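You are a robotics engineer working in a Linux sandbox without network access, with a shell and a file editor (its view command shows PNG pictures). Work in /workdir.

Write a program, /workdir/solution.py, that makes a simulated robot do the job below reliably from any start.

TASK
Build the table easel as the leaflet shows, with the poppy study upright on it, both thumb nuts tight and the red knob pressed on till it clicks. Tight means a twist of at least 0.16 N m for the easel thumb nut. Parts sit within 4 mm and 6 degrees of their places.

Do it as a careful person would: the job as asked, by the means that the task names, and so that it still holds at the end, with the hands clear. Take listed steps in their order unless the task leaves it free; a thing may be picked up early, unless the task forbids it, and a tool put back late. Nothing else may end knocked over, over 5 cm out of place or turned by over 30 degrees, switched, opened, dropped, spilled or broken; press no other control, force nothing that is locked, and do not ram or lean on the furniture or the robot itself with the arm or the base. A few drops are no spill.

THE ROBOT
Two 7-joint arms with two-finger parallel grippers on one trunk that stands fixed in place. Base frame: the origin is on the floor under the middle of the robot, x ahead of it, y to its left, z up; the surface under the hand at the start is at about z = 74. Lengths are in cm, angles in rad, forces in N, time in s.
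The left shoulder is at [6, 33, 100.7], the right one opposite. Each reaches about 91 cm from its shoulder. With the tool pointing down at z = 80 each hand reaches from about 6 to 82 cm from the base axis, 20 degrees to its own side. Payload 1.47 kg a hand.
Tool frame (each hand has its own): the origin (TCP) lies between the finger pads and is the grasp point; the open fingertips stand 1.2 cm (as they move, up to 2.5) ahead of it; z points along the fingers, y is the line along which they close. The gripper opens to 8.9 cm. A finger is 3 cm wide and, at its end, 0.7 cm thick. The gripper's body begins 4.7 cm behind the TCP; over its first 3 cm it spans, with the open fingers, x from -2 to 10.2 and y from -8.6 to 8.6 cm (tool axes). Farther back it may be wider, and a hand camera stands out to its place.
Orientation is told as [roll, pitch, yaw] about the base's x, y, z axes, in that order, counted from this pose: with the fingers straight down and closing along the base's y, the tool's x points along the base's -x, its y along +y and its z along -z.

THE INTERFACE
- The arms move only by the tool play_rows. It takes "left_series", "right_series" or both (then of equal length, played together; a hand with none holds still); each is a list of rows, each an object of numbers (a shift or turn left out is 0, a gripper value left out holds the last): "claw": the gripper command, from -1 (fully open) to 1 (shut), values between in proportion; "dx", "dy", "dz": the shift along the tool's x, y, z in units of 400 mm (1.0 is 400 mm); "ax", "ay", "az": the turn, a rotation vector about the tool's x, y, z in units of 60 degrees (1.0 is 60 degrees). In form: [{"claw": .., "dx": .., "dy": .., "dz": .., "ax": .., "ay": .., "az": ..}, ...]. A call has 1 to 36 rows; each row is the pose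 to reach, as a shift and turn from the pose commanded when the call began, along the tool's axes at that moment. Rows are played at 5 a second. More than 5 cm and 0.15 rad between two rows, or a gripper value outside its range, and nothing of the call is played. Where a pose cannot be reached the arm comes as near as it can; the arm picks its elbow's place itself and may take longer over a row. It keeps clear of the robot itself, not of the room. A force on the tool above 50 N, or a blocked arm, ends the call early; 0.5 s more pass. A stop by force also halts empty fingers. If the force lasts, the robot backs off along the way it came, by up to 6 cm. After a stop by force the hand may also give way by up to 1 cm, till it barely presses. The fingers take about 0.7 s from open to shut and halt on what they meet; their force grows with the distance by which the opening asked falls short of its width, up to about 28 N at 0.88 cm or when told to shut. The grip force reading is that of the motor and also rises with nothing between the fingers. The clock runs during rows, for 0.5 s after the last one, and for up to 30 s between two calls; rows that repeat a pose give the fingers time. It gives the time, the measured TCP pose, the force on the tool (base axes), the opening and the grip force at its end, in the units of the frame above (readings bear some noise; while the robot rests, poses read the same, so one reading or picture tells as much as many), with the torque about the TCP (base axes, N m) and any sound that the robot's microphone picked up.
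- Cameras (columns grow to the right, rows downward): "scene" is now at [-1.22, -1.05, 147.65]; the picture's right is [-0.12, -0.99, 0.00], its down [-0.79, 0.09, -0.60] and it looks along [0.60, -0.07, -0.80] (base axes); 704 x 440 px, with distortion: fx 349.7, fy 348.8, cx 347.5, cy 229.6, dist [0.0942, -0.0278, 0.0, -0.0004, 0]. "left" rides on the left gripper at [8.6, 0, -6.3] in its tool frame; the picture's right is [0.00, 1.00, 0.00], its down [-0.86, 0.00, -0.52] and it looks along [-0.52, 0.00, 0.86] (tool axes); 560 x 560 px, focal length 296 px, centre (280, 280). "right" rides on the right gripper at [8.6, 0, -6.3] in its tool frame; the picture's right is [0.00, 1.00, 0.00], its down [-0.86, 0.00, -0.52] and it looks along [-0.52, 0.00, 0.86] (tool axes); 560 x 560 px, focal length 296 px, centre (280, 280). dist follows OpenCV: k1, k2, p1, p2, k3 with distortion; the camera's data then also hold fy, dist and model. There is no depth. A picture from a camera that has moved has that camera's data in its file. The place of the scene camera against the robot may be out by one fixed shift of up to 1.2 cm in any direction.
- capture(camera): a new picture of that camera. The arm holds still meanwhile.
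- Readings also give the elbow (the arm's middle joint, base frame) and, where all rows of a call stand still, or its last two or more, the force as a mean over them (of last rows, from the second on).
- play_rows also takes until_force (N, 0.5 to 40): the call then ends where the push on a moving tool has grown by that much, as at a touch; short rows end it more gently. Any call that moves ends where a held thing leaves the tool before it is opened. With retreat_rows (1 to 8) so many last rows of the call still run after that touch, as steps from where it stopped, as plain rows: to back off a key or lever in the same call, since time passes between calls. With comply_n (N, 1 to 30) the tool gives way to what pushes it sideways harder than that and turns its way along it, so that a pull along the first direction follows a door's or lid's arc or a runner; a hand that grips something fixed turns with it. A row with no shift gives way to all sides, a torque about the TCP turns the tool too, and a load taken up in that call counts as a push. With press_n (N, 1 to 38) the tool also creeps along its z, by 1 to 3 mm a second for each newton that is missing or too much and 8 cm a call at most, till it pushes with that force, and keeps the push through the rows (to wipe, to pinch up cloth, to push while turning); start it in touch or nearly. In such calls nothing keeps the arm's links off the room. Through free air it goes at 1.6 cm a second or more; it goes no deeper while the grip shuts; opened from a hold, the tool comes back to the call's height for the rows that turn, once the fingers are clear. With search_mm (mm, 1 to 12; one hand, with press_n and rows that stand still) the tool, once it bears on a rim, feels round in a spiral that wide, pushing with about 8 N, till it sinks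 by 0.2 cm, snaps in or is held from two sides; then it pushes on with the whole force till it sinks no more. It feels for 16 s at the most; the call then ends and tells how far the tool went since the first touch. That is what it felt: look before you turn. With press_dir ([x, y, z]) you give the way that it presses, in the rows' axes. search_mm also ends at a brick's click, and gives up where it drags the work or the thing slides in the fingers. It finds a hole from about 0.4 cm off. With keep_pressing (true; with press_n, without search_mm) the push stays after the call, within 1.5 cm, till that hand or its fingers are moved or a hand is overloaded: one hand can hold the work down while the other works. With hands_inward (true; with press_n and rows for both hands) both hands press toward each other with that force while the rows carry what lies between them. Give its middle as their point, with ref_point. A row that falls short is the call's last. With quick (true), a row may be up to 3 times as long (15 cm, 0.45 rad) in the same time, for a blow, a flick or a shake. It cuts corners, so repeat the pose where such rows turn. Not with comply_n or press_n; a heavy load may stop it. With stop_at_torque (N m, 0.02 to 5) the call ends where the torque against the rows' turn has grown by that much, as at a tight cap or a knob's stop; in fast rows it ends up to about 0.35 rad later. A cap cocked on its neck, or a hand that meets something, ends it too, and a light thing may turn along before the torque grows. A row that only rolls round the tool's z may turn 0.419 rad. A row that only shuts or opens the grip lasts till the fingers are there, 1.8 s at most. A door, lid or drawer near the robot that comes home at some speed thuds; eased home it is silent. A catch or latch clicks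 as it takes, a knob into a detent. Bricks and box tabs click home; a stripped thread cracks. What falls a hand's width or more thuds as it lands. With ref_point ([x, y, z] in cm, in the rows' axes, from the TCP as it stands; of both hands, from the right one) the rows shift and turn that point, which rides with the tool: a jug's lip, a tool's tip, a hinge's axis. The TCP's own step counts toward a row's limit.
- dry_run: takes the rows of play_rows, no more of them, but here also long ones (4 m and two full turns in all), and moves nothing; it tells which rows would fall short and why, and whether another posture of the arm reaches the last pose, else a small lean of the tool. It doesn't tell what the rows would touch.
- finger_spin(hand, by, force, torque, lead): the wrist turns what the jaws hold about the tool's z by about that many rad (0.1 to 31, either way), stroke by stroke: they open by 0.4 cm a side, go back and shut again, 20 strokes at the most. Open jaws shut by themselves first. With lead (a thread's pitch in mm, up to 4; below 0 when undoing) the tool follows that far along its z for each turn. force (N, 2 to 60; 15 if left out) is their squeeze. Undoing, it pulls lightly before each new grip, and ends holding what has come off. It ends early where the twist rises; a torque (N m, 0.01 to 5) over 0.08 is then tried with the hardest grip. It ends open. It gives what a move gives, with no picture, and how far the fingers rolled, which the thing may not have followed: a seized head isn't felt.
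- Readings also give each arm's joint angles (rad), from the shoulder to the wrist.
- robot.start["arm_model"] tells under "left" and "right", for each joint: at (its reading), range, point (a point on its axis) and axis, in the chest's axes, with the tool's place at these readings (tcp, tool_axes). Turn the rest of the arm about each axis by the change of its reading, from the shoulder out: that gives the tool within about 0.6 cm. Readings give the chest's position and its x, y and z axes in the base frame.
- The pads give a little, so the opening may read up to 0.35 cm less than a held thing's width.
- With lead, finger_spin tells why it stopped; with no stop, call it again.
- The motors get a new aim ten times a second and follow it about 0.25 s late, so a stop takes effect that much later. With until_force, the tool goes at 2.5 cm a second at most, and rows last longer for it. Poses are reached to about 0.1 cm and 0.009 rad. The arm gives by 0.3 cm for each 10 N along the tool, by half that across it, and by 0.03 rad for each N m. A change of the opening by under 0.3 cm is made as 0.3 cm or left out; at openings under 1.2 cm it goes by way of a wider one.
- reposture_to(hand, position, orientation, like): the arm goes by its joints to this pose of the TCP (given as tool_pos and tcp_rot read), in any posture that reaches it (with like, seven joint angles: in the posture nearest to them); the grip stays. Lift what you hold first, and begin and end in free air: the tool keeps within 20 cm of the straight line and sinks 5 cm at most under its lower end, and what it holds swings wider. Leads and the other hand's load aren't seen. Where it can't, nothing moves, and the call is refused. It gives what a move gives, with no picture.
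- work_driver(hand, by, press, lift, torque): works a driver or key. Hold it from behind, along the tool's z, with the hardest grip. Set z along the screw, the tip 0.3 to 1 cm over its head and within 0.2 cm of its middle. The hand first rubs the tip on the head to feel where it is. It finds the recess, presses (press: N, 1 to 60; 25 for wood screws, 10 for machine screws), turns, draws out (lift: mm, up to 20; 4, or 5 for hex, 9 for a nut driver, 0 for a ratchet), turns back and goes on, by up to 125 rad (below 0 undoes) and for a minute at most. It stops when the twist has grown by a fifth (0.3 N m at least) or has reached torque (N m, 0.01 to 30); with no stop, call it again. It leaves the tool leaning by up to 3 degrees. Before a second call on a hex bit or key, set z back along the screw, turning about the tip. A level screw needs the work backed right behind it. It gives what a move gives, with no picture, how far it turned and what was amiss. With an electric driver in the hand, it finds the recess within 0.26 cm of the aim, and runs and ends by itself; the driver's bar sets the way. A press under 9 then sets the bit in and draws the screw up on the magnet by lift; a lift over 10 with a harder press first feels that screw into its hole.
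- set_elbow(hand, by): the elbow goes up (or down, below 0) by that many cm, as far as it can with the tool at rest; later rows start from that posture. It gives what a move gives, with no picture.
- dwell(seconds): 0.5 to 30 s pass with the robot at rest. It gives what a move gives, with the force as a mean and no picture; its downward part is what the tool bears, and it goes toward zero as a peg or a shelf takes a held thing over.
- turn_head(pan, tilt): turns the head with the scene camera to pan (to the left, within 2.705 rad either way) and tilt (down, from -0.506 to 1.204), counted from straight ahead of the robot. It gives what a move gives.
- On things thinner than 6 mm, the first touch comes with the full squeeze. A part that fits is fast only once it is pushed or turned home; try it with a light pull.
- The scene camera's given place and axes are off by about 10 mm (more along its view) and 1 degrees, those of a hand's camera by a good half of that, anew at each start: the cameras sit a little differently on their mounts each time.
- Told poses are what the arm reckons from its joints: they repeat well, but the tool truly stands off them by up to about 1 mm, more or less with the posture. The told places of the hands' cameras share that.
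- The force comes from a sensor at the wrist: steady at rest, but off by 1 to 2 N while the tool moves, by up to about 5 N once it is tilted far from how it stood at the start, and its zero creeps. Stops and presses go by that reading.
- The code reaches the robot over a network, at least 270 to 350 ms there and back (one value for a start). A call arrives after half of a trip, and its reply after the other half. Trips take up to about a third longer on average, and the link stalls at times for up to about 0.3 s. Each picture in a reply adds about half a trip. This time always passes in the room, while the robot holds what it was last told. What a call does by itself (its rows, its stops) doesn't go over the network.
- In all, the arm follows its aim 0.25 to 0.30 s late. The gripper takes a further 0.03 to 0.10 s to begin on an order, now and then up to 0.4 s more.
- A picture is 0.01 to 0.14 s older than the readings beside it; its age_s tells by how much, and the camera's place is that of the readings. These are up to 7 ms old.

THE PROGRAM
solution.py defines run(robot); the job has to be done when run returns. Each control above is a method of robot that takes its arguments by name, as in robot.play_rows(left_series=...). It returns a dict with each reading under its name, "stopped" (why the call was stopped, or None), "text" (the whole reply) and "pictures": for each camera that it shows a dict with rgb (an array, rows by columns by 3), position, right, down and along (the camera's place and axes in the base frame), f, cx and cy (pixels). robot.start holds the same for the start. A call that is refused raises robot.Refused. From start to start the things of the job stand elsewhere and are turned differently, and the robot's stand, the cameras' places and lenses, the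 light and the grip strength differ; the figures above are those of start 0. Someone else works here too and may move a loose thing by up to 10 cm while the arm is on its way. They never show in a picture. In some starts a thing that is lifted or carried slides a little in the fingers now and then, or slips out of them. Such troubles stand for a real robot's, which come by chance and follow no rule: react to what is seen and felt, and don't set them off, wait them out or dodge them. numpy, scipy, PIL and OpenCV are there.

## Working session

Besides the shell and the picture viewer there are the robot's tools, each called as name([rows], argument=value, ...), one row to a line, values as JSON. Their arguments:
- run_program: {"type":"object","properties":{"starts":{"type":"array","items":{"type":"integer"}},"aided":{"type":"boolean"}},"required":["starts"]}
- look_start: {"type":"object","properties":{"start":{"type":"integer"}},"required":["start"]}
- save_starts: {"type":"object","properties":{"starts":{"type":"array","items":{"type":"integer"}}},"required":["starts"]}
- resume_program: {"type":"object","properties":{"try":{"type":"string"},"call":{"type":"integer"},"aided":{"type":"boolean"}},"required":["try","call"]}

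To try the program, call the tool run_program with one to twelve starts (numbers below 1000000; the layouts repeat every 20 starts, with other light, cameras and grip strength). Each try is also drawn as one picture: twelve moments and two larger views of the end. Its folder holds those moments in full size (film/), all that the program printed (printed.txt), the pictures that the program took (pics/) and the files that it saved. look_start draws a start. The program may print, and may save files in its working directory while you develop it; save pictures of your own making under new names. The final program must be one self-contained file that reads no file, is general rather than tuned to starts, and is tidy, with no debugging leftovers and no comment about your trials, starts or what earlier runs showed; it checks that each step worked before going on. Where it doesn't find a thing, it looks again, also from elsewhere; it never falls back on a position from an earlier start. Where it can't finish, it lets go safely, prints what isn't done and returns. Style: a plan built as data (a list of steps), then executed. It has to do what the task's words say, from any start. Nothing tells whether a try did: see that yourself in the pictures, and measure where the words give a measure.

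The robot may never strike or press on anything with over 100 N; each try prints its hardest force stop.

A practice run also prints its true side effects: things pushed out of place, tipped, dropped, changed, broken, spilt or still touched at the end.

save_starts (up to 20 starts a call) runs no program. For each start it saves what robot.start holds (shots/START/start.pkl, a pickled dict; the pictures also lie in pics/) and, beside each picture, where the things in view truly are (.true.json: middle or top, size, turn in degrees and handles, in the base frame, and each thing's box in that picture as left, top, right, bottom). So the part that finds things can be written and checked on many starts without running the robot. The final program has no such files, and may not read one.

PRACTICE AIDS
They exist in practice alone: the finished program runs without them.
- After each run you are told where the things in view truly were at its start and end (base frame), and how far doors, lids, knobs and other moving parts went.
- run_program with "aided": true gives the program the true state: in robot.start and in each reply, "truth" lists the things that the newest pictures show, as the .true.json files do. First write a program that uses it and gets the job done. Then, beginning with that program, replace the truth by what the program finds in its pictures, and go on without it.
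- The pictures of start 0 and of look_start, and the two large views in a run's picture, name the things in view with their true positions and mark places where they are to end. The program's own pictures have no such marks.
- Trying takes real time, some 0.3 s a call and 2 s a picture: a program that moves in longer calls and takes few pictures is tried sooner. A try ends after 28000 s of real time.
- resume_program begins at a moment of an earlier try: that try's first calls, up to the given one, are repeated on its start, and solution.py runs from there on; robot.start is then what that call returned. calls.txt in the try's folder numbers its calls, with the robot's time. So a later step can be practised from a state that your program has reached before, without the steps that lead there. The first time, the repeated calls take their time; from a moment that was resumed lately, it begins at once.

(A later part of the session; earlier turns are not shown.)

```bash
cd /workdir; cat src/d_vision.py; cat rp.py logger.py
```

```text
# ---------------------------------------------------------------------------- fitting edges

COLOURS = dict(    # lower and upper bounds on View.tint
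    table=((-0.9, -0.06, -0.09), (0.5, 0.065, 0.11)),
    beech=((-0.45, 0.06, 0.05), (0.5, 0.3, 0.32)),
    walnut=((-2.0, 0.08, -0.15), (-0.28, 0.38, 0.22)),
    brass=((-1.5, -0.15, 0.36), (1.0, 0.4, 3.0)),
    red=((-2.0, 0.45, -1.0), (1.0, 3.0, 0.03)),
    clay=((-3.0, 0.38, -0.05), (1.0, 1.2, 0.5)),
    green=((-3.0, -3.0, -0.3), (0.0, -0.16, 0.2)),
    white=((-1.5, -0.15, -1.0), (1.0, 0.1, -0.1)),
    poppy=((-2.0, 0.3, -1.0), (1.0, 3.0, 1.0)),
    dark=((-5.0, -1.0, -1.0), (-0.55, 1.0, 1.0)))


class Guess:
    """A pose, with what is expected of it: a home pose and the covariance of a twist from there."""

    def __init__(self, T=SAME, cm=0.1, rad=0.01):
        self.T = self.nominal = T
        self.doubt(cm, rad)

    def doubt(self, cm, rad, loose=1):
        """Opens the pose to a new fit. In the directions marked loose it is expected where it
        last was, in the others where it nominally belongs."""
        self.home = self.nominal @ from_twist(to_twist(inv(self.nominal) @ self.T) * loose)
        self.cov = np.diag(np.r_[np.ones(3) * cm, np.ones(3) * rad] ** 2)

    def settle(self, loose):
        """Takes it as having moved for good in the directions marked loose."""
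        self.nominal = self.nominal @ from_twist(to_twist(inv(self.nominal) @ self.T) * loose)


def resolve(chain):
    """The product of a chain of poses and guesses, and the frame of each guess in it."""
    T, frames = np.eye(4), []
    for link in chain:
        T = T @ (link.T if isinstance(link, Guess) else link)
        if isinstance(link, Guess):
            frames.append((link, T))
    return T, frames


class View:
    """One picture. The chain to its camera is the tool's told pose, its drift from there, and the
    camera's mount."""
    MIX = np.float32([[0.33, 0.45, 0.22], [1.3, -1.3, 0.0], [0.45, 0.45, -0.9]])

    def __init__(self, picture, chain, robot):
        self.rgb = np.asarray(picture["rgb"])[..., :3]
        self.chain, self.robot = chain, robot
        _, self.drift, self.mount = chain
        self.f = float(picture["f"])
        self.centre = np.array([picture["cx"], picture["cy"]], float) - 0.5
        self.size = np.array(self.rgb.shape[1::-1])
        mixed = cv2.transform(self.rgb.astype(np.float32), self.MIX)
        smooth = cv2.GaussianBlur(mixed, (0, 0), 0.6)
        smooth[..., 1:] = cv2.GaussianBlur(mixed[..., 1:], (0, 0), 1.0)
        light = cv2.blur(smooth[..., 0], (21, 21))[..., None] + 40
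        self.slopes = [cv2.Scharr(smooth, cv2.CV_32F, *d) / (32 * light) for d in ((1, 0), (0, 1))]

    @property
    def T(self):
        return resolve(self.chain)[0]

    def project(self, points):
        local = moved(inv(self.T), points)
        depth = np.maximum(local[..., 2:], 1e-3)
        return self.f * local[..., :2] / depth + self.centre, depth[..., 0]

    def contains(self, pixels, border=4):
        return ((pixels > border) & (pixels < self.size - 1 - border)).all(-1)

    def clear_of(self, boxes):
        """A mask of the pixels that none of the boxes covers."""
        mask = np.ones(self.rgb.shape[:2], np.uint8)
        for corners in moved(inv(self.T), boxes.corners()):
            a, b = corners[corners[:, 2] > 1, None], corners[corners[:, 2] <= 1]
            if len(a):
                cuts = a + (b - a) * (1 - a[..., 2:]) / (b - a)[..., 2:]
                points = np.vstack([a[:, 0], cuts.reshape(-1, 3)])
                pixels = self.f * points[:, :2] / points[:, 2:] + self.centre
                cv2.fillConvexPoly(mask, cv2.convexHull(np.int32(pixels.round())), 0)
        return mask

    def tint(self):
        """Log brightness, red over green and green over blue, against the table nearby."""
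        logs = np.log(cv2.GaussianBlur(self.rgb.astype(np.float32), (0, 0), 0.8) + 8)
        tint = cv2.transform(logs, np.float32([[1 / 3] * 3, [1, -1, 0], [0, 1, -1]]))
        coarse = tint[4::8, 4::8]
        top = 1 - self.clear_of(Boxes.of(((40, -56, TABLE - 1), (86, 40, TABLE))))
        sample = coarse[(top * self.clear_of(self.robot))[4::8, 4::8] & (coarse[..., 2] > 0.12) > 0]
        sample = sample[::1 + len(sample) // 600] if len(sample) else coarse[::3, ::3].reshape(-1, 3)
        kin = np.exp(-(((sample[:, None] - sample) / (0.25, 0.02, 0.03)) ** 2).sum(2) / 2)
        table = sample[kin.sum(1).argmax()]
        for width in (12, 7, 4):
            like = np.exp(-(((coarse - table) / (0.25, 0.025, 0.05)) ** 2).sum(2) / 2)
            table = ((cv2.GaussianBlur(like[..., None] * coarse, (0, 0), width) + 0.01 * table)
                     / (cv2.GaussianBlur(like, (0, 0), width)[..., None] + 0.01))
        return tint - cv2.resize(np.float32(table), tuple(self.size))

    def shows(self, colour):
        return cv2.inRange(self.tint, *COLOURS[colour]) // 255

    def bears(self, mark, pixels):
        """How far a mark holds for the pixels: they show a colour, or the first lies in a hole."""
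        if mark.startswith("no "):
            return 1 - self.bears(mark[3:], pixels)
        columns, rows = np.int32(pixels.round()).T
        if mark == "hole":
            light = self.tint[rows, columns, 0]
            return float(light[0] < light[1:].min() - 0.3)
        return self.shows(mark)[rows, columns].mean()

    def strength(self, pixels, normals, reach):
        """How clear an edge lies at each step along the normals, from -reach to reach."""
        steps = np.arange(-reach, reach + 1, dtype=np.float32)
        grid = pixels[:, None] + steps[:, None] * normals[:, None]
        along = (normals[:, ::-1] * (1, -1))[:, None]
        grids = [np.float32(grid + k * along) for k in (-1.3, 0, 1.3)]
        gx, gy = (sum(cv2.remap(s, g, None, cv2.INTER_LINEAR) for g in grids) / 3
                  for s in self.slopes)
        nx, ny = np.float32(normals.T)[:, :, None, None]
        across = np.linalg.norm(gx * nx + gy * ny, axis=2)
        return np.maximum(across - 0.5 * np.linalg.norm(gx * ny - gy * nx, axis=2), 0)


class Sighting:
    """The edges of one shape that a view should show, and where the picture has them."""
    STEP = 4.0      # pixels between the points
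    SWELL = 0.25    # pixels by which a shape may look larger or smaller than it is
    FAINT = 0.02

    def __init__(self, view, shape, chain, blockers=None):
        self.view, self.shape, self.chain = view, shape, chain
        self.blockers = Boxes() if blockers is None else blockers
        self.select()

    def select(self):
        T, eye = resolve(self.chain)[0], self.view.T[:3, 3]
        points, tangents = self.shape.outline(moved(inv(T), eye), self.STEP / self.view.f)
        pixels, depth = self.view.project(moved(T, points))
        keep = np.flatnonzero(self.view.contains(pixels) & (depth > 2))
        keep = keep[~self.blockers.hide(moved(T, points[keep]), eye)]
        self.points, self.tangents = points[keep], tangents[keep]
        self.miss = np.full(len(keep), np.inf)
        self.trust = np.zeros(len(keep))

    def __len__(self):
        return len(self.points)

    def linearise(self, free):
        """Pixels, edge normals, and how the edges move along those with the free guesses."""
        T, own = resolve(self.chain)
        C, others = resolve(self.view.chain)
        world = moved(T, self.points)
        local = moved(inv(C), world)
        flat = local[:, :2] / local[:, 2:]
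        t = self.tangents @ T[:3, :3].T @ C[:3, :3]
        normals = unit(t[:, :2] - flat * t[:, 2:])[:, ::-1] * (1, -1)
        pull = np.column_stack([normals, -(normals * flat).sum(1)]) * self.view.f / local[:, 2:]
        pull = pull @ C[:3, :3].T
        J = np.zeros((len(world), 6 * len(free)))
        for frames, sign in ((own, 1), (others, -1)):
            for guess, F in frames:
                if guess in free:
                    k = 6 * free.index(guess)
                    J[:, k:k + 3] += sign * pull @ F[:3, :3]
                    J[:, k + 3:k + 6] += sign * np.cross(world - F[:3, 3], pull) @ F[:3, :3]
        return self.view.f * flat + self.view.centre, normals, J

    def match(self, reach):
        """Takes for each point the clearest edge nearby."""
        pixels, normals, _ = self.linearise([])
        g = self.view.strength(pixels, normals, int(np.ceil(reach)) + 1)
        left, mid, right = g[:, :-2], g[:, 1:-1], g[:, 2:]
        steps = np.arange(mid.shape[1]) - mid.shape[1] // 2
        peak = (mid >= left) & (mid > right)
        offset = steps + peak * 0.5 * (right - left) / np.maximum(2 * mid - left - right, 1e-9)
        clear = peak * mid ** 2 / (mid ** 2 + self.FAINT ** 2)
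        rows, best = np.arange(len(g)), (clear / (1 + (offset / reach * 1.5) ** 2)).argmax(1)
        self.found = pixels + offset[rows, best, None] * normals
        self.trust = clear[rows, best]
        self.miss = offset[rows, best]

    def support(self):
        """The number of points that lie on an edge of the picture."""
        return float((np.minimum(self.trust / 0.4, 1) * (abs(self.miss) < 1.2)).sum())


def support(sightings, fewest=0):
    """The share of the expected edge points, or of so many, that the pictures bear out."""
    return sum(s.support() for s in sightings) / max(sum(map(len, sightings)), fewest, 12)


def in_view(sightings):
    """Whether enough of a shape lies in view to judge by."""
    return sum(len(s) for s in sightings) >= 25


def marked(sightings):
    """The share of the shapes' marks that look as they should."""
    verdicts = [0.5]
    for s in sightings:
        T, eye = resolve(s.chain)[0], s.view.T[:3, 3]
        for mark, points, normal in s.shape.marks:
            points = moved(T, points)
            pixels, _ = s.view.project(points)
            if (s.view.contains(pixels) & ~s.blockers.hide(points, eye)
                    & (unit(eye - points) @ T[:3, :3] @ normal > 0.2)).all():
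                verdicts.append(s.view.bears(mark, pixels))
    return np.mean(verdicts)


def search(sightings, guess, cov):
    """Moves a guess to where the edges agree best, anywhere within the covariance."""
    root = np.linalg.cholesky(cov + 1e-12 * np.eye(6))
    tables, slopes = [], []
    parts = [(s, *s.linearise([guess])) for s in sightings if len(s)]
    if not parts:
        return False
    swing = np.percentile(np.linalg.norm(np.vstack([p[3] for p in parts]) @ root, axis=1), 90)
    if swing < 0.8:
        return False
    reach = int(min(3 * swing + 2, 70))
    every = max(1, sum(len(p[0]) for p in parts) // 220)
    for s, pixels, normals, J in parts:
        g = s.view.strength(pixels[::every], normals[::every], reach)
        tables.append(g ** 2 / (g ** 2 + (1.5 * s.FAINT) ** 2))
        slopes.append(J[::every] @ root)
    table, slope = np.vstack(tables), np.float32(np.vstack(slopes))
    table = np.pad(table - ndimage.uniform_filter1d(table, 9) * 0.5, ((0, 0), (1, 1)))
    first = (np.arange(len(table)) * table.shape[1])[:, None]
    random = np.random.default_rng(0)
    tried, blur = np.vstack([np.zeros(6), random.normal(size=(2500, 6)) * 1.2]), min(swing / 4, 4)
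    for _ in range(6):
        soft = ndimage.gaussian_filter1d(table, max(blur, 0.6)).ravel()
        at = np.clip(slope @ np.float32(tried.T) + reach + 1.5, 0, table.shape[1] - 1)
        score = soft[first + at.astype(np.int32)].mean(0)
        score = score / max(score.max(), 1e-6) - 0.008 * (tried ** 2).sum(1)
        best = tried[np.argsort(-score)[:40]]
        stiffness = slope.T @ slope / len(slope) / max(blur, 0.5) ** 2 + 4 * np.eye(6)
        jitter = random.normal(size=(1000, 6)) @ np.linalg.inv(np.linalg.cholesky(stiffness))
        tried, blur = np.vstack([best, np.repeat(best, 25, 0) + 0.6 * jitter]), blur * 0.6
    guess.T = guess.T @ from_twist(root @ best[0])
    return True


def fit(sightings, free, rough=(), reaches=(3.5, 2.5, 1.8)):
    """Adjusts the free guesses so that the edges meet. Each (guess, covariance) in rough is
    searched for first."""
    prior = np.zeros((6 * len(free),) * 2)
    for k, g in enumerate(free):
        prior[6 * k:6 * k + 6, 6 * k:6 * k + 6] = np.linalg.inv(g.cov + 1e-12 * np.eye(6))
    for guess, cov in rough:
        touched = [s for s in sightings if any(link is guess for link in s.chain + s.view.chain)]
        if search(touched, guess, cov):
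            for s in touched:
                s.select()
    sightings = [s for s in sightings if len(s)]
    H = prior
    for reach in reaches:
        for s in sightings:
            s.match(reach)
        for scale in (reach / 2, reach / 3, reach / 3):
            away = np.concatenate([to_twist(inv(g.home) @ g.T) for g in free])
            H, b = prior.copy(), -prior @ away
            for s in sightings:
                pixels, normals, J = s.linearise(free)
                s.miss = ((s.found - pixels) * normals).sum(1)
                weight = 1.5 * s.trust / (1 + (s.miss / scale) ** 2) ** 2
                outward = pixels - pixels.mean(0)
                swell = (outward * normals).sum(1) / (np.sqrt(outward.var(0).sum()) + 1)
                terms = np.column_stack([J, swell, s.miss])
                M = terms.T @ (weight[:, None] * terms)
                M -= np.outer(M[-2], M[-2]) / (M[-2, -2] + 1 / s.SWELL ** 2)
                H += M[:-2, :-2]
                b += M[:-2, -1]
            for g, step in zip(free, np.linalg.solve(H, b).reshape(-1, 6)):
                g.T = g.T @ from_twist(step)
    cov = np.linalg.inv(H)
    for k, g in enumerate(free):
        g.home, g.cov = g.T, cov[6 * k:6 * k + 6, 6 * k:6 * k + 6]


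"""replay helpers: rebuilds views from a run's log"""
from dev import *
VERB=[1]
def LOG(*a):
    if VERB[0]: print(*[np.round(x,3).tolist() if isinstance(x,(float,np.ndarray,np.floating)) else x for x in a])
def SHOW(*a): return ''
exec(compile(source(),'all.py','exec')); open('all.py','w').write(source())
class Replay:
    class Refused(Exception): pass
    def __init__(s,d):
        s.d=d if d.startswith('runs') else 'runs/'+d; s.o=log(s.d); s.start=s.o[0][3]; s.L={e[0]:e for e in s.o}
        if 'left' not in s.start.get('pictures',{}): s.start['pictures']={k:dict(position=[0,0,0],right=X,down=Y,along=Z) for k in('left','right')}
        s.b=Builder(s)
        for a in s.b.arms:
            if gap(a.mount.T,CAMERA)[0]>5: a.mount.T=a.mount.nominal=a.mount.home=CAMERA
    def state(s,name):
        st=pickle.load(open(f'{s.d}/state_{name}.pkl','rb')); b=s.b; sc=b.scene
        for t,(c,g,o,seat) in zip(sc.things,st['things']):
            t.carrier=sc.base if c=='base' else None; t.offset=o; t.seat=seat
            if g is not None: t.guess=Guess(g[1]); t.guess.T=g[0]
        sc.top,sc.bare,sc.near_edge,b.site=st['top'],st['bare'],st['edge'],st['site']
        sc.rate_cells()
        b.built={k:sc.things[i] for k,i in st['built'].items()}
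        for a,T in zip(b.arms,st['mounts']): a.mount.T=T if abs(T[:3,3]).max()>5 else a.mount.nominal@T
        s.at(st['call']); return b
    def at(s,n):
        e=[e for e in s.o if e[0]<=n and isinstance(e[3],dict) and 'left_tool_pos' in e[3]][-1]
        for a in s.b.arms: a.read(e[3]); a.aim=a.tool
    def capture(s,camera): return {'pictures':{camera:picture(s.d,s.L[s.n])}}
    def view(s,n):
        s.at(n); s.n=n; arm=s.b.arms[s.L[n][2]['camera']=='right']; v=arm.capture(s.b.other(arm)); v.call=n; v.side=arm.side; return v
    def captures(s,a=0,b=1e9): return [e[0] for e in s.o if e[1]=='capture' and a<=e[0]<=b]
import pickle, time, os
class Logged:
    """development only: records every call"""
    def __init__(s, robot):
        s.r = robot; s.start = robot.start; s.Refused = robot.Refused; s.n = 0; s.t = robot.start.get("time_s", 0); s.t0 = time.time()
        s.last = robot.start; s.f = open("log.pkl", "wb"); s.put("start", {}, robot.start)
    def put(s, name, k, o):
        if isinstance(o, dict):
            o = dict(o); o["pictures"] = {c: {a: b for a, b in p.items() if a != "rgb"} for c, p in (o.get("pictures") or {}).items()}
        pickle.dump((s.n, name, k, o), s.f); s.f.flush()
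    def __getattr__(s, name):
        f = getattr(s.r, name)
        def g(**k):
            s.n += 1
            try: o = f(**k)
            except s.Refused as e:
                s.put(name, k, str(e)); raise
            s.t = o.get("time_s", s.t); s.put(name, k, o)
            if "left_tool_pos" in o: s.last = o
            return o
        return g
```

```bash
cd /workdir; for r in 023_start106 023_start109 023_start104 022_start66; do echo == $r; grep -n -E "INJECT drop study|study slipped|STRESS FAIL poppy|found again: study|study cannot|the study" runs/$r/dbg.txt | cut -c1-170 | head -8; done; ls runs | tail -30; ls runs/023_start106
```

```text
== 023_start106
1193: 661 1452.1 INJECT drop study lift [ 59.497 -27.973  81.725]
1195: 662 1453.4 TROUBLE the study slipped out of the fingers
1235: 674 1470.7 found again: study [ 71.125 -52.774  74.249] [-0. -1. -0.] True
1247: 674 1470.7 TROUBLE no hand can get at the study
1250: 676 1470.7 TROUBLE no hand can get at the study
1269: 690 1508.5 TROUBLE no hand can get at the study
1288: 704 1541.4 TROUBLE no hand can get at the study
1307: 718 1574.6 TROUBLE no hand can get at the study
== 023_start109
1531: 872 1803.8 INJECT drop study swing [ 59.183 -14.924  84.829]
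1533: 873 1805.8 TROUBLE the study slipped out of the fingers
1575: 885 1822.4 found again: study [ 72.217 -16.433  74.237] [ 0.001 -1.     0.001] True
1629: 885 1822.4 TROUBLE no hand can get at the study
1632: 887 1822.4 TROUBLE no hand can get at the study
1654: 902 1864.6 TROUBLE no hand can get at the study
1674: 916 1897.5 TROUBLE no hand can get at the study
1692: 930 1930.4 TROUBLE no hand can get at the study
== 023_start104
1231: 673 1505.3 INJECT drop study swing [ 69.029 -21.908  84.458]
1233: 674 1506.6 TROUBLE the study slipped out of the fingers
1341: 711 1596.3 TROUBLE the study cannot be found
1442: 746 1693.4 TROUBLE the study cannot be found
1535: 781 1788.3 TROUBLE the study cannot be found
1632: 816 1886.6 TROUBLE the study cannot be found
1728: 851 1983.1 TROUBLE the study cannot be found
1729: 851 1983.1 STRESS FAIL poppy study the study cannot be found
== 022_start66
821: 489 1102.2 TROUBLE the study slipped out of the fingers
859: 501 1119.8 found again: study [ 92.497 -39.917  81.74 ] [-0.687  0.691 -0.222] False
1007: 538 1214.2 TROUBLE the study cannot be found
1113: 577 1312.6 TROUBLE the study cannot be found
1132: 591 1349.4 TROUBLE no hand can get at the study
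1135: 593 1349.4 TROUBLE no hand can get at the study
1152: 607 1383.0 TROUBLE no hand can get at the study
1159:<run_path>.Impasse: no hand can get at the study
020_start59
020_start60
020_start61
020_start62
020_start63
021_start63
022_start64
022_start65
022_start66
022_start67
022_start68
022_start69
022_start70
022_start71
022_start72
022_start73
022_start74
022_start75
023_start100
023_start101
023_start102
023_start103
023_start104
023_start105
023_start106
023_start107
023_start108
023_start109
023_start110
023_start111
calls.txt
dbg.txt
film
film.png
log.pkl
pics
printed.txt
show.pkl
solution.py
state_base.pkl
state_brush_beaker.pkl
state_cross_rail.pkl
state_ledge.pkl
state_left_brace.pkl
state_left_pin.pkl
state_left_thumb_nut.pkl
state_left_upright.pkl
state_left_washer.pkl
state_mast.pkl
state_poppy_study.pkl
state_red_knob.pkl
state_right_brace.pkl
state_right_pin.pkl
state_right_thumb_nut.pkl
state_right_upright.pkl
state_right_washer.pkl
state_stock.pkl
state_top_clamp.pkl
state_water_pot.pkl
```

```bash
cd /workdir; cat > x_corner.py <<'EOF'
def run(robot):
    global _START
    robot = _ROBOT[0] = Logged(robot); _START = robot.start
    b = Builder(robot); sc = b.scene
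    def tell(what):
        r = robot.capture(camera=arm.side)
        print(what, "opening", round(arm.opening, 2), [t for t in r.get("truth", []) if "study" in str(t.get("name"))][:1], flush=True)
    try:
        b.take_stock(); save_state(b, "stock")
        study = sc.every("study")[0]; kind = study.kind
        s = b.picks(study, b.wishes(kind))[0]; arm = s.arm
        b.take(study, s)
        spots = b.spots(study, Boxes(), kind.rests[0])[1:200]
        parts = [shift(0, 0, 0.4) @ P @ turn(X, PI / 2 - 0.5) for P in spots]
        st = b.stances({(arm, b.held(arm)): 0}, parts, 8 * Z, sc.boxes([study]))[0]
        b.travel(arm, st.hover, st.q, st.sweep()); arm.move(st.T)
        arm.load = None; arm.set_fingers(WIDE_OPEN); arm.move(arm.aim @ shift(0, 0, -6))
        study.set(spots[st.tag]); b.relocate(study, study.T[:3, 3]); tell("flat")
        for width in (7.6, 5.5, 7.6):
            corner = []
            for sx, sz in itertools.product((-1, 1), repeat=2):
                u = unit((-sx, 0, -sz))
                p = np.array((6.2 * sx, 0.1, 6.9 + 6.9 * sz)) + u * (width / 2 - 1.35)
                corner += grips([p], Y, (u, -u), width, {0: 0}, play=0.6, dip=0.3)
            s = b.picks(study, list(itertools.product(b.arms, corner)))[0]; arm = s.arm
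            b.travel(arm, s.hover, s.q, s.sweep()); sc.confirms(b.look(arm), study)
            goal = study.T @ s.grip.T
            arm.move(pose(2 * Z) @ goal, opening=width + 1.2); arm.move(goal, step=0.5, until_force=5)
            arm.move(goal @ shift(0, 0, 0.3), step=0.07, until_force=2); tell("down")
            arm.set_fingers(0); tell("shut"); arm.play([arm.aim] * 5); tell("rest")
            down = arm.aim
            arm.move(pose(1.5 * Z) @ down, step=0.5); tell("1.5 up")
            arm.move(pose(10 * Z) @ down); tell("10 up")
            arm.play([arm.aim] * 15); tell("later")
            arm.move(pose(0.3 * Z) @ down, step=0.5, until_force=4)
            arm.set_fingers(WIDE_OPEN); arm.move(pose(10 * Z) @ down)
            b.relocate(study, study.T[:3, 3])
    except Exception as e:
        print(traceback.format_exc())
EOF
python3 mk.py "" "" x_corner.py; python3 -c "import ast;ast.parse(open('solution.py').read())"
```

```text
(no output)
```

run_program(starts=[0], aided=true)

```text
start 0: the program ran to its end; ended at 413 s after 176 calls; force stops 2, the hardest at 50 N; side effects: none; picture: runs/024_start0/film.png
truly, at the start (base frame, cm): easel base middle [67.9, -10.3, 75.4], turned -70.0 degrees; easel upright middle [48.0, 31.8, 74.8], turned -68.0 degrees; easel brace middle [69.8, 6.6, 76.4], turned -80.0 degrees; shelf pin middle [43.4, -16.7, 76.0], turned -101.0 degrees; steel washer middle [41.9, -24.1, 75.6], turned -101.0 degrees; easel upright middle [61.0, 23.1, 74.8], turned -82.0 degrees; easel brace middle [76.5, 6.1, 76.4], turned -105.0 degrees; shelf pin middle [42.6, -20.4, 76.0], turned -101.0 degrees; steel washer middle [41.1, -27.9, 75.6], turned -101.0 degrees; easel ledge middle [51.7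, 2.7, 75.1], turned -88.0 degrees; easel mast middle [61.3, 17.9, 74.5], turned -92.0 degrees; easel cross rail middle [36.8, 6.4, 74.6], turned 89.0 degrees; poppy study board middle [60.6, -36.2, 81.5], turned -66.0 degrees; top clamp middle [82.8, 20.5, 74.9], turned 176.0 degrees; small water pot middle [61.3, -51.4, 76.5], turned 131.0 degrees; brush beaker middle [51.1, -14.1, 77.1], turned 107.0 degrees
truly, at the end (base frame, cm): easel base middle [67.9, -10.3, 75.4], turned -70.0 degrees; easel upright middle [48.0, 31.8, 74.8], turned -68.0 degrees; easel brace middle [69.8, 6.6, 76.4], turned -80.0 degrees; shelf pin middle [43.4, -16.7, 76.0], turned -101.0 degrees; steel washer middle [41.9, -24.1, 75.6], turned -101.0 degrees; easel upright middle [61.0, 23.1, 74.8], turned -82.0 degrees; easel brace middle [76.5, 6.1, 76.4], turned -105.0 degrees; shelf pin middle [42.6, -20.4, 76.0], turned -101.0 degrees; steel washer middle [41.1, -27.9, 75.6], turned -101.0 degrees; easel ledge middle [51.7, 2.7, 75.1], turned -88.0 degrees; easel mast middle [61.3, 17.9, 74.5], turned -92.0 degrees; easel cross rail middle [36.8, 6.4, 74.6], turned 89.0 degrees; poppy study board middle [36.8, -50.6, 74.2], turned -93.0 degrees; top clamp middle [82.8, 20.5, 74.9], turned 176.0 degrees; small water pot middle [61.3, -51.4, 76.5], turned 131.0 degrees; brush beaker middle [51.1, -14.1, 77.1], turned 107.0 degrees
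.4, 0.5, 13.8], 'yaw': -93.0, 'tilt': 90, 'foot_top_z': [74.0, 74.5]}]
1.5 up opening 0.0 [{'name': 'poppy study board', 'centre': [41.0, -43.1, 74.2], 'size': [12.4, 0.5, 13.8], 'yaw': -93.0, 'tilt': 90, 'foot_top_z': [74.0, 74.5]}]
10 up opening 0.0 [{'name': 'poppy study board', 'centre': [41.0, -43.1, 74.2], 'size': [12.4, 0.5, 13.8], 'yaw': -93.0, 'tilt': 90, 'foot_top_z': [74.0, 74.5]}]
later opening 0.0 [{'name': 'poppy study board', 'centre': [41.0, -43.1, 74.2], 'size': [12.4, 0.5, 13.8], 'yaw': -93.0, 'tilt': 90, 'foot_top_z': [74.0, 74.5]}]
down opening 6.69 [{'name': 'poppy study board', 'centre': [42.1, -51.4, 74.2], 'size': [12.4, 0.5, 13.8], 'yaw': -94.0, 'tilt': 90, 'foot_top_z': [74.0, 74.5]}]
shut opening 0.0 [{'name': 'poppy study board', 'centre': [39.4, -53.5, 74.2], 'size': [12.4, 0.5, 13.8], 'yaw': -94.0, 'tilt': 90, 'foot_top_z': [74.0, 74.5]}]
rest opening 0.0 [{'name': 'poppy study board', 'centre': [39.4, -53.5, 74.2], 'size': [12.4, 0.5, 13.8], 'yaw': -94.0, 'tilt': 90, 'foot_top_z': [74.0, 74.5]}]
1.5 up opening 0.0 [{'name': 'poppy study board', 'centre': [39.4, -53.5, 74.2], 'size': [12.4, 0.5, 13.8], 'yaw': -94.0, 'tilt': 90, 'foot_top_z': [74.0, 74.5]}]
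10 up opening 0.0 [{'name': 'poppy study board', 'centre': [39.4, -53.5, 74.2], 'size': [12.4, 0.5, 13.8], 'yaw': -94.0, 'tilt': 90, 'foot_top_z': [74.0, 74.5]}]
later opening 0.0 [{'name': 'poppy study board', 'centre': [39.4, -53.5, 74.2], 'size': [12.4, 0.5, 13.8], 'yaw': -94.0, 'tilt': 90, 'foot_top_z': [74.0, 74.5]}]
down opening 8.88 [{'name': 'poppy study board', 'centre': [39.4, -53.5, 74.2], 'size': [12.4, 0.5, 13.8], 'yaw': -94.0, 'tilt': 90, 'foot_top_z': [74.0, 74.5]}]
shut opening 0.0 [{'name': 'poppy study board', 'centre': [36.8, -50.6, 74.2], 'size': [12.4, 0.5, 13.8], 'yaw': -93.0, 'tilt': 90, 'foot_top_z': [74.0, 74.5]}]
rest opening 0.0 [{'name': 'poppy study board', 'centre': [36.8, -50.6, 74.2], 'size': [12.4, 0.5, 13.8], 'yaw': -93.0, 'tilt': 90, 'foot_top_z': [74.0, 74.5]}]
1.5 up opening 0.0 [{'name': 'poppy study board', 'centre': [36.8, -50.6, 74.2], 'size': [12.4, 0.5, 13.8], 'yaw': -93.0, 'tilt': 90, 'foot_top_z': [74.0, 74.5]}]
10 up opening 0.0 [{'name': 'poppy study board', 'centre': [36.8, -50.6, 74.2], 'size': [12.4, 0.5, 13.8], 'yaw': -93.0, 'tilt': 90, 'foot_top_z': [74.0, 74.5]}]
later opening 0.0 [{'name': 'poppy study board', 'centre': [36.8, -50.6, 74.2], 'size': [12.4, 0.5, 13.8], 'yaw': -93.0, 'tilt': 90, 'foot_top_z': [74.0, 74.5]}]
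```

```bash
cd /workdir; python3 mk.py; ./fk.sh $(ls v/scene*.pkl | tr -dc '0-9\n')
```

```text
      row falls short left [ 62.8 -12.4  98.4] [[ 0.73  1.05 -0.06  0.45 -0.07  1.5   0.7 ]]
      row falls short right [ 33.7 -26.5  81. ] [[-0.59 -0.37  0.53  2.96 -1.84 -0.23 -1.33]]
      row falls short right [ 44.3 -33.2  79.5] [[-1.64 -0.04  1.78  2.88  0.39 -0.19  2.95]]
0 ok | site [51.5 -1.   0. ] t 1026 cpu 31 short 0 risk 5/90 [] ['ledge', 'nut', 'DRAG', '[', ']', 'brace', 'brace']
1 ok | site [ 51.5 -10.    0.3] t 1002 cpu 27 short 0 risk 2/76 [] ['ledge', 'brace', 'DRAG', '[', ']', 'brace']
2 ok | site [56.5 -7.   0. ] t 976 cpu 22 short 0 risk 1/77 [] ['ledge', 'brace', 'DRAG', '[', ']']
3 ok | site [ 49.   -10.     0.15] t 985 cpu 25 short 0 risk 1/82 [] ['ledge', 'DRAG', '[', ']', 'brace']
4 ok | site [56.5 -4.   0. ] t 1075 cpu 24 short 0 risk 2/89 [] ['ledge', 'rail', 'DRAG', '[', ']', 'brace', 'brace', 'clamp', 'knob']
5 ok | site [54.   -4.   -0.15] t 957 cpu 21 short 0 risk 1/76 [] ['DRAG', '[', ']', 'brace']
6 ok | site [54.  -7.   0.3] t 987 cpu 23 short 0 risk 1/85 [] ['ledge', 'DRAG', '[', ']', 'brace']
7 ok | site [51.5  -7.   -0.15] t 1021 cpu 26 short 0 risk 3/85 [] ['ledge', 'brace', 'DRAG', '[', ']', 'brace', 'clamp']
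8 ok | site [54.   -7.   -0.15] t 953 cpu 23 short 0 risk 1/75 [] ['DRAG', '[', 'ledge', ']', 'brace']
9 ok | site [54.   -1.    0.15] t 1078 cpu 25 short 0 risk 4/101 [] ['ledge', 'rail', 'DRAG', '[', ']', 'brace', 'brace', 'clamp']
10 ok | site [59.  -7.  -0.3] t 998 cpu 25 short 0 risk 1/79 [] ['DRAG', '[', ']', 'brace']
11 ok | site [56.5 -4.   0. ] t 929 cpu 21 short 0 risk 0/72 [] ['ledge', 'DRAG', '[', ']']
12 ok | site [49.  -7.   0.3] t 1019 cpu 24 short 0 risk 1/76 [] ['ledge', 'DRAG', '[', ']', 'brace', 'brace']
14 ok | site [54.  2.  0.] t 1024 cpu 23 short 0 risk 5/86 [] ['ledge', 'rail', 'brace', 'DRAG', '[', ']', 'brace']
15 ok | site [ 51.5 -10.    0. ] t 979 cpu 24 short 0 risk 1/81 [] ['ledge', 'DRAG', '[', ']', 'brace']
16 ok | site [54. -4.  0.] t 1121 cpu 29 short 1 risk 3/98 [] ['ledge', 'brace', 'beaker', 'DRAG', 'DRAG', '[', ']', 'brace', 'clamp', 'knob']
17 ok | site [59.  -7.  -0.3] t 943 cpu 22 short 0 risk 1/72 [] ['DRAG', '[', ']', 'brace']
18 ok | site [ 59. -10.   0.] t 939 cpu 21 short 1 risk 2/74 [] ['DRAG', '[', ']', 'brace']
19 ok | site [ 56.5 -10.    0. ] t 927 cpu 20 short 1 risk 1/76 [] ['DRAG', '[', ']']
```

```bash
cd /workdir; python3 mk.py; tail -3 solution.py; grep -c INJECT solution.py; python3 -c "import ast;ast.parse(open('solution.py').read())"; rm -rf src_025; cp -r src src_025; ls runs | tail -2
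```

```text
    print("done up to", done, "t", robot.t, "wall", round(time.time() - robot.t0))
UNTIL=''
RESUME=''
0
023_start111
024_start0
```

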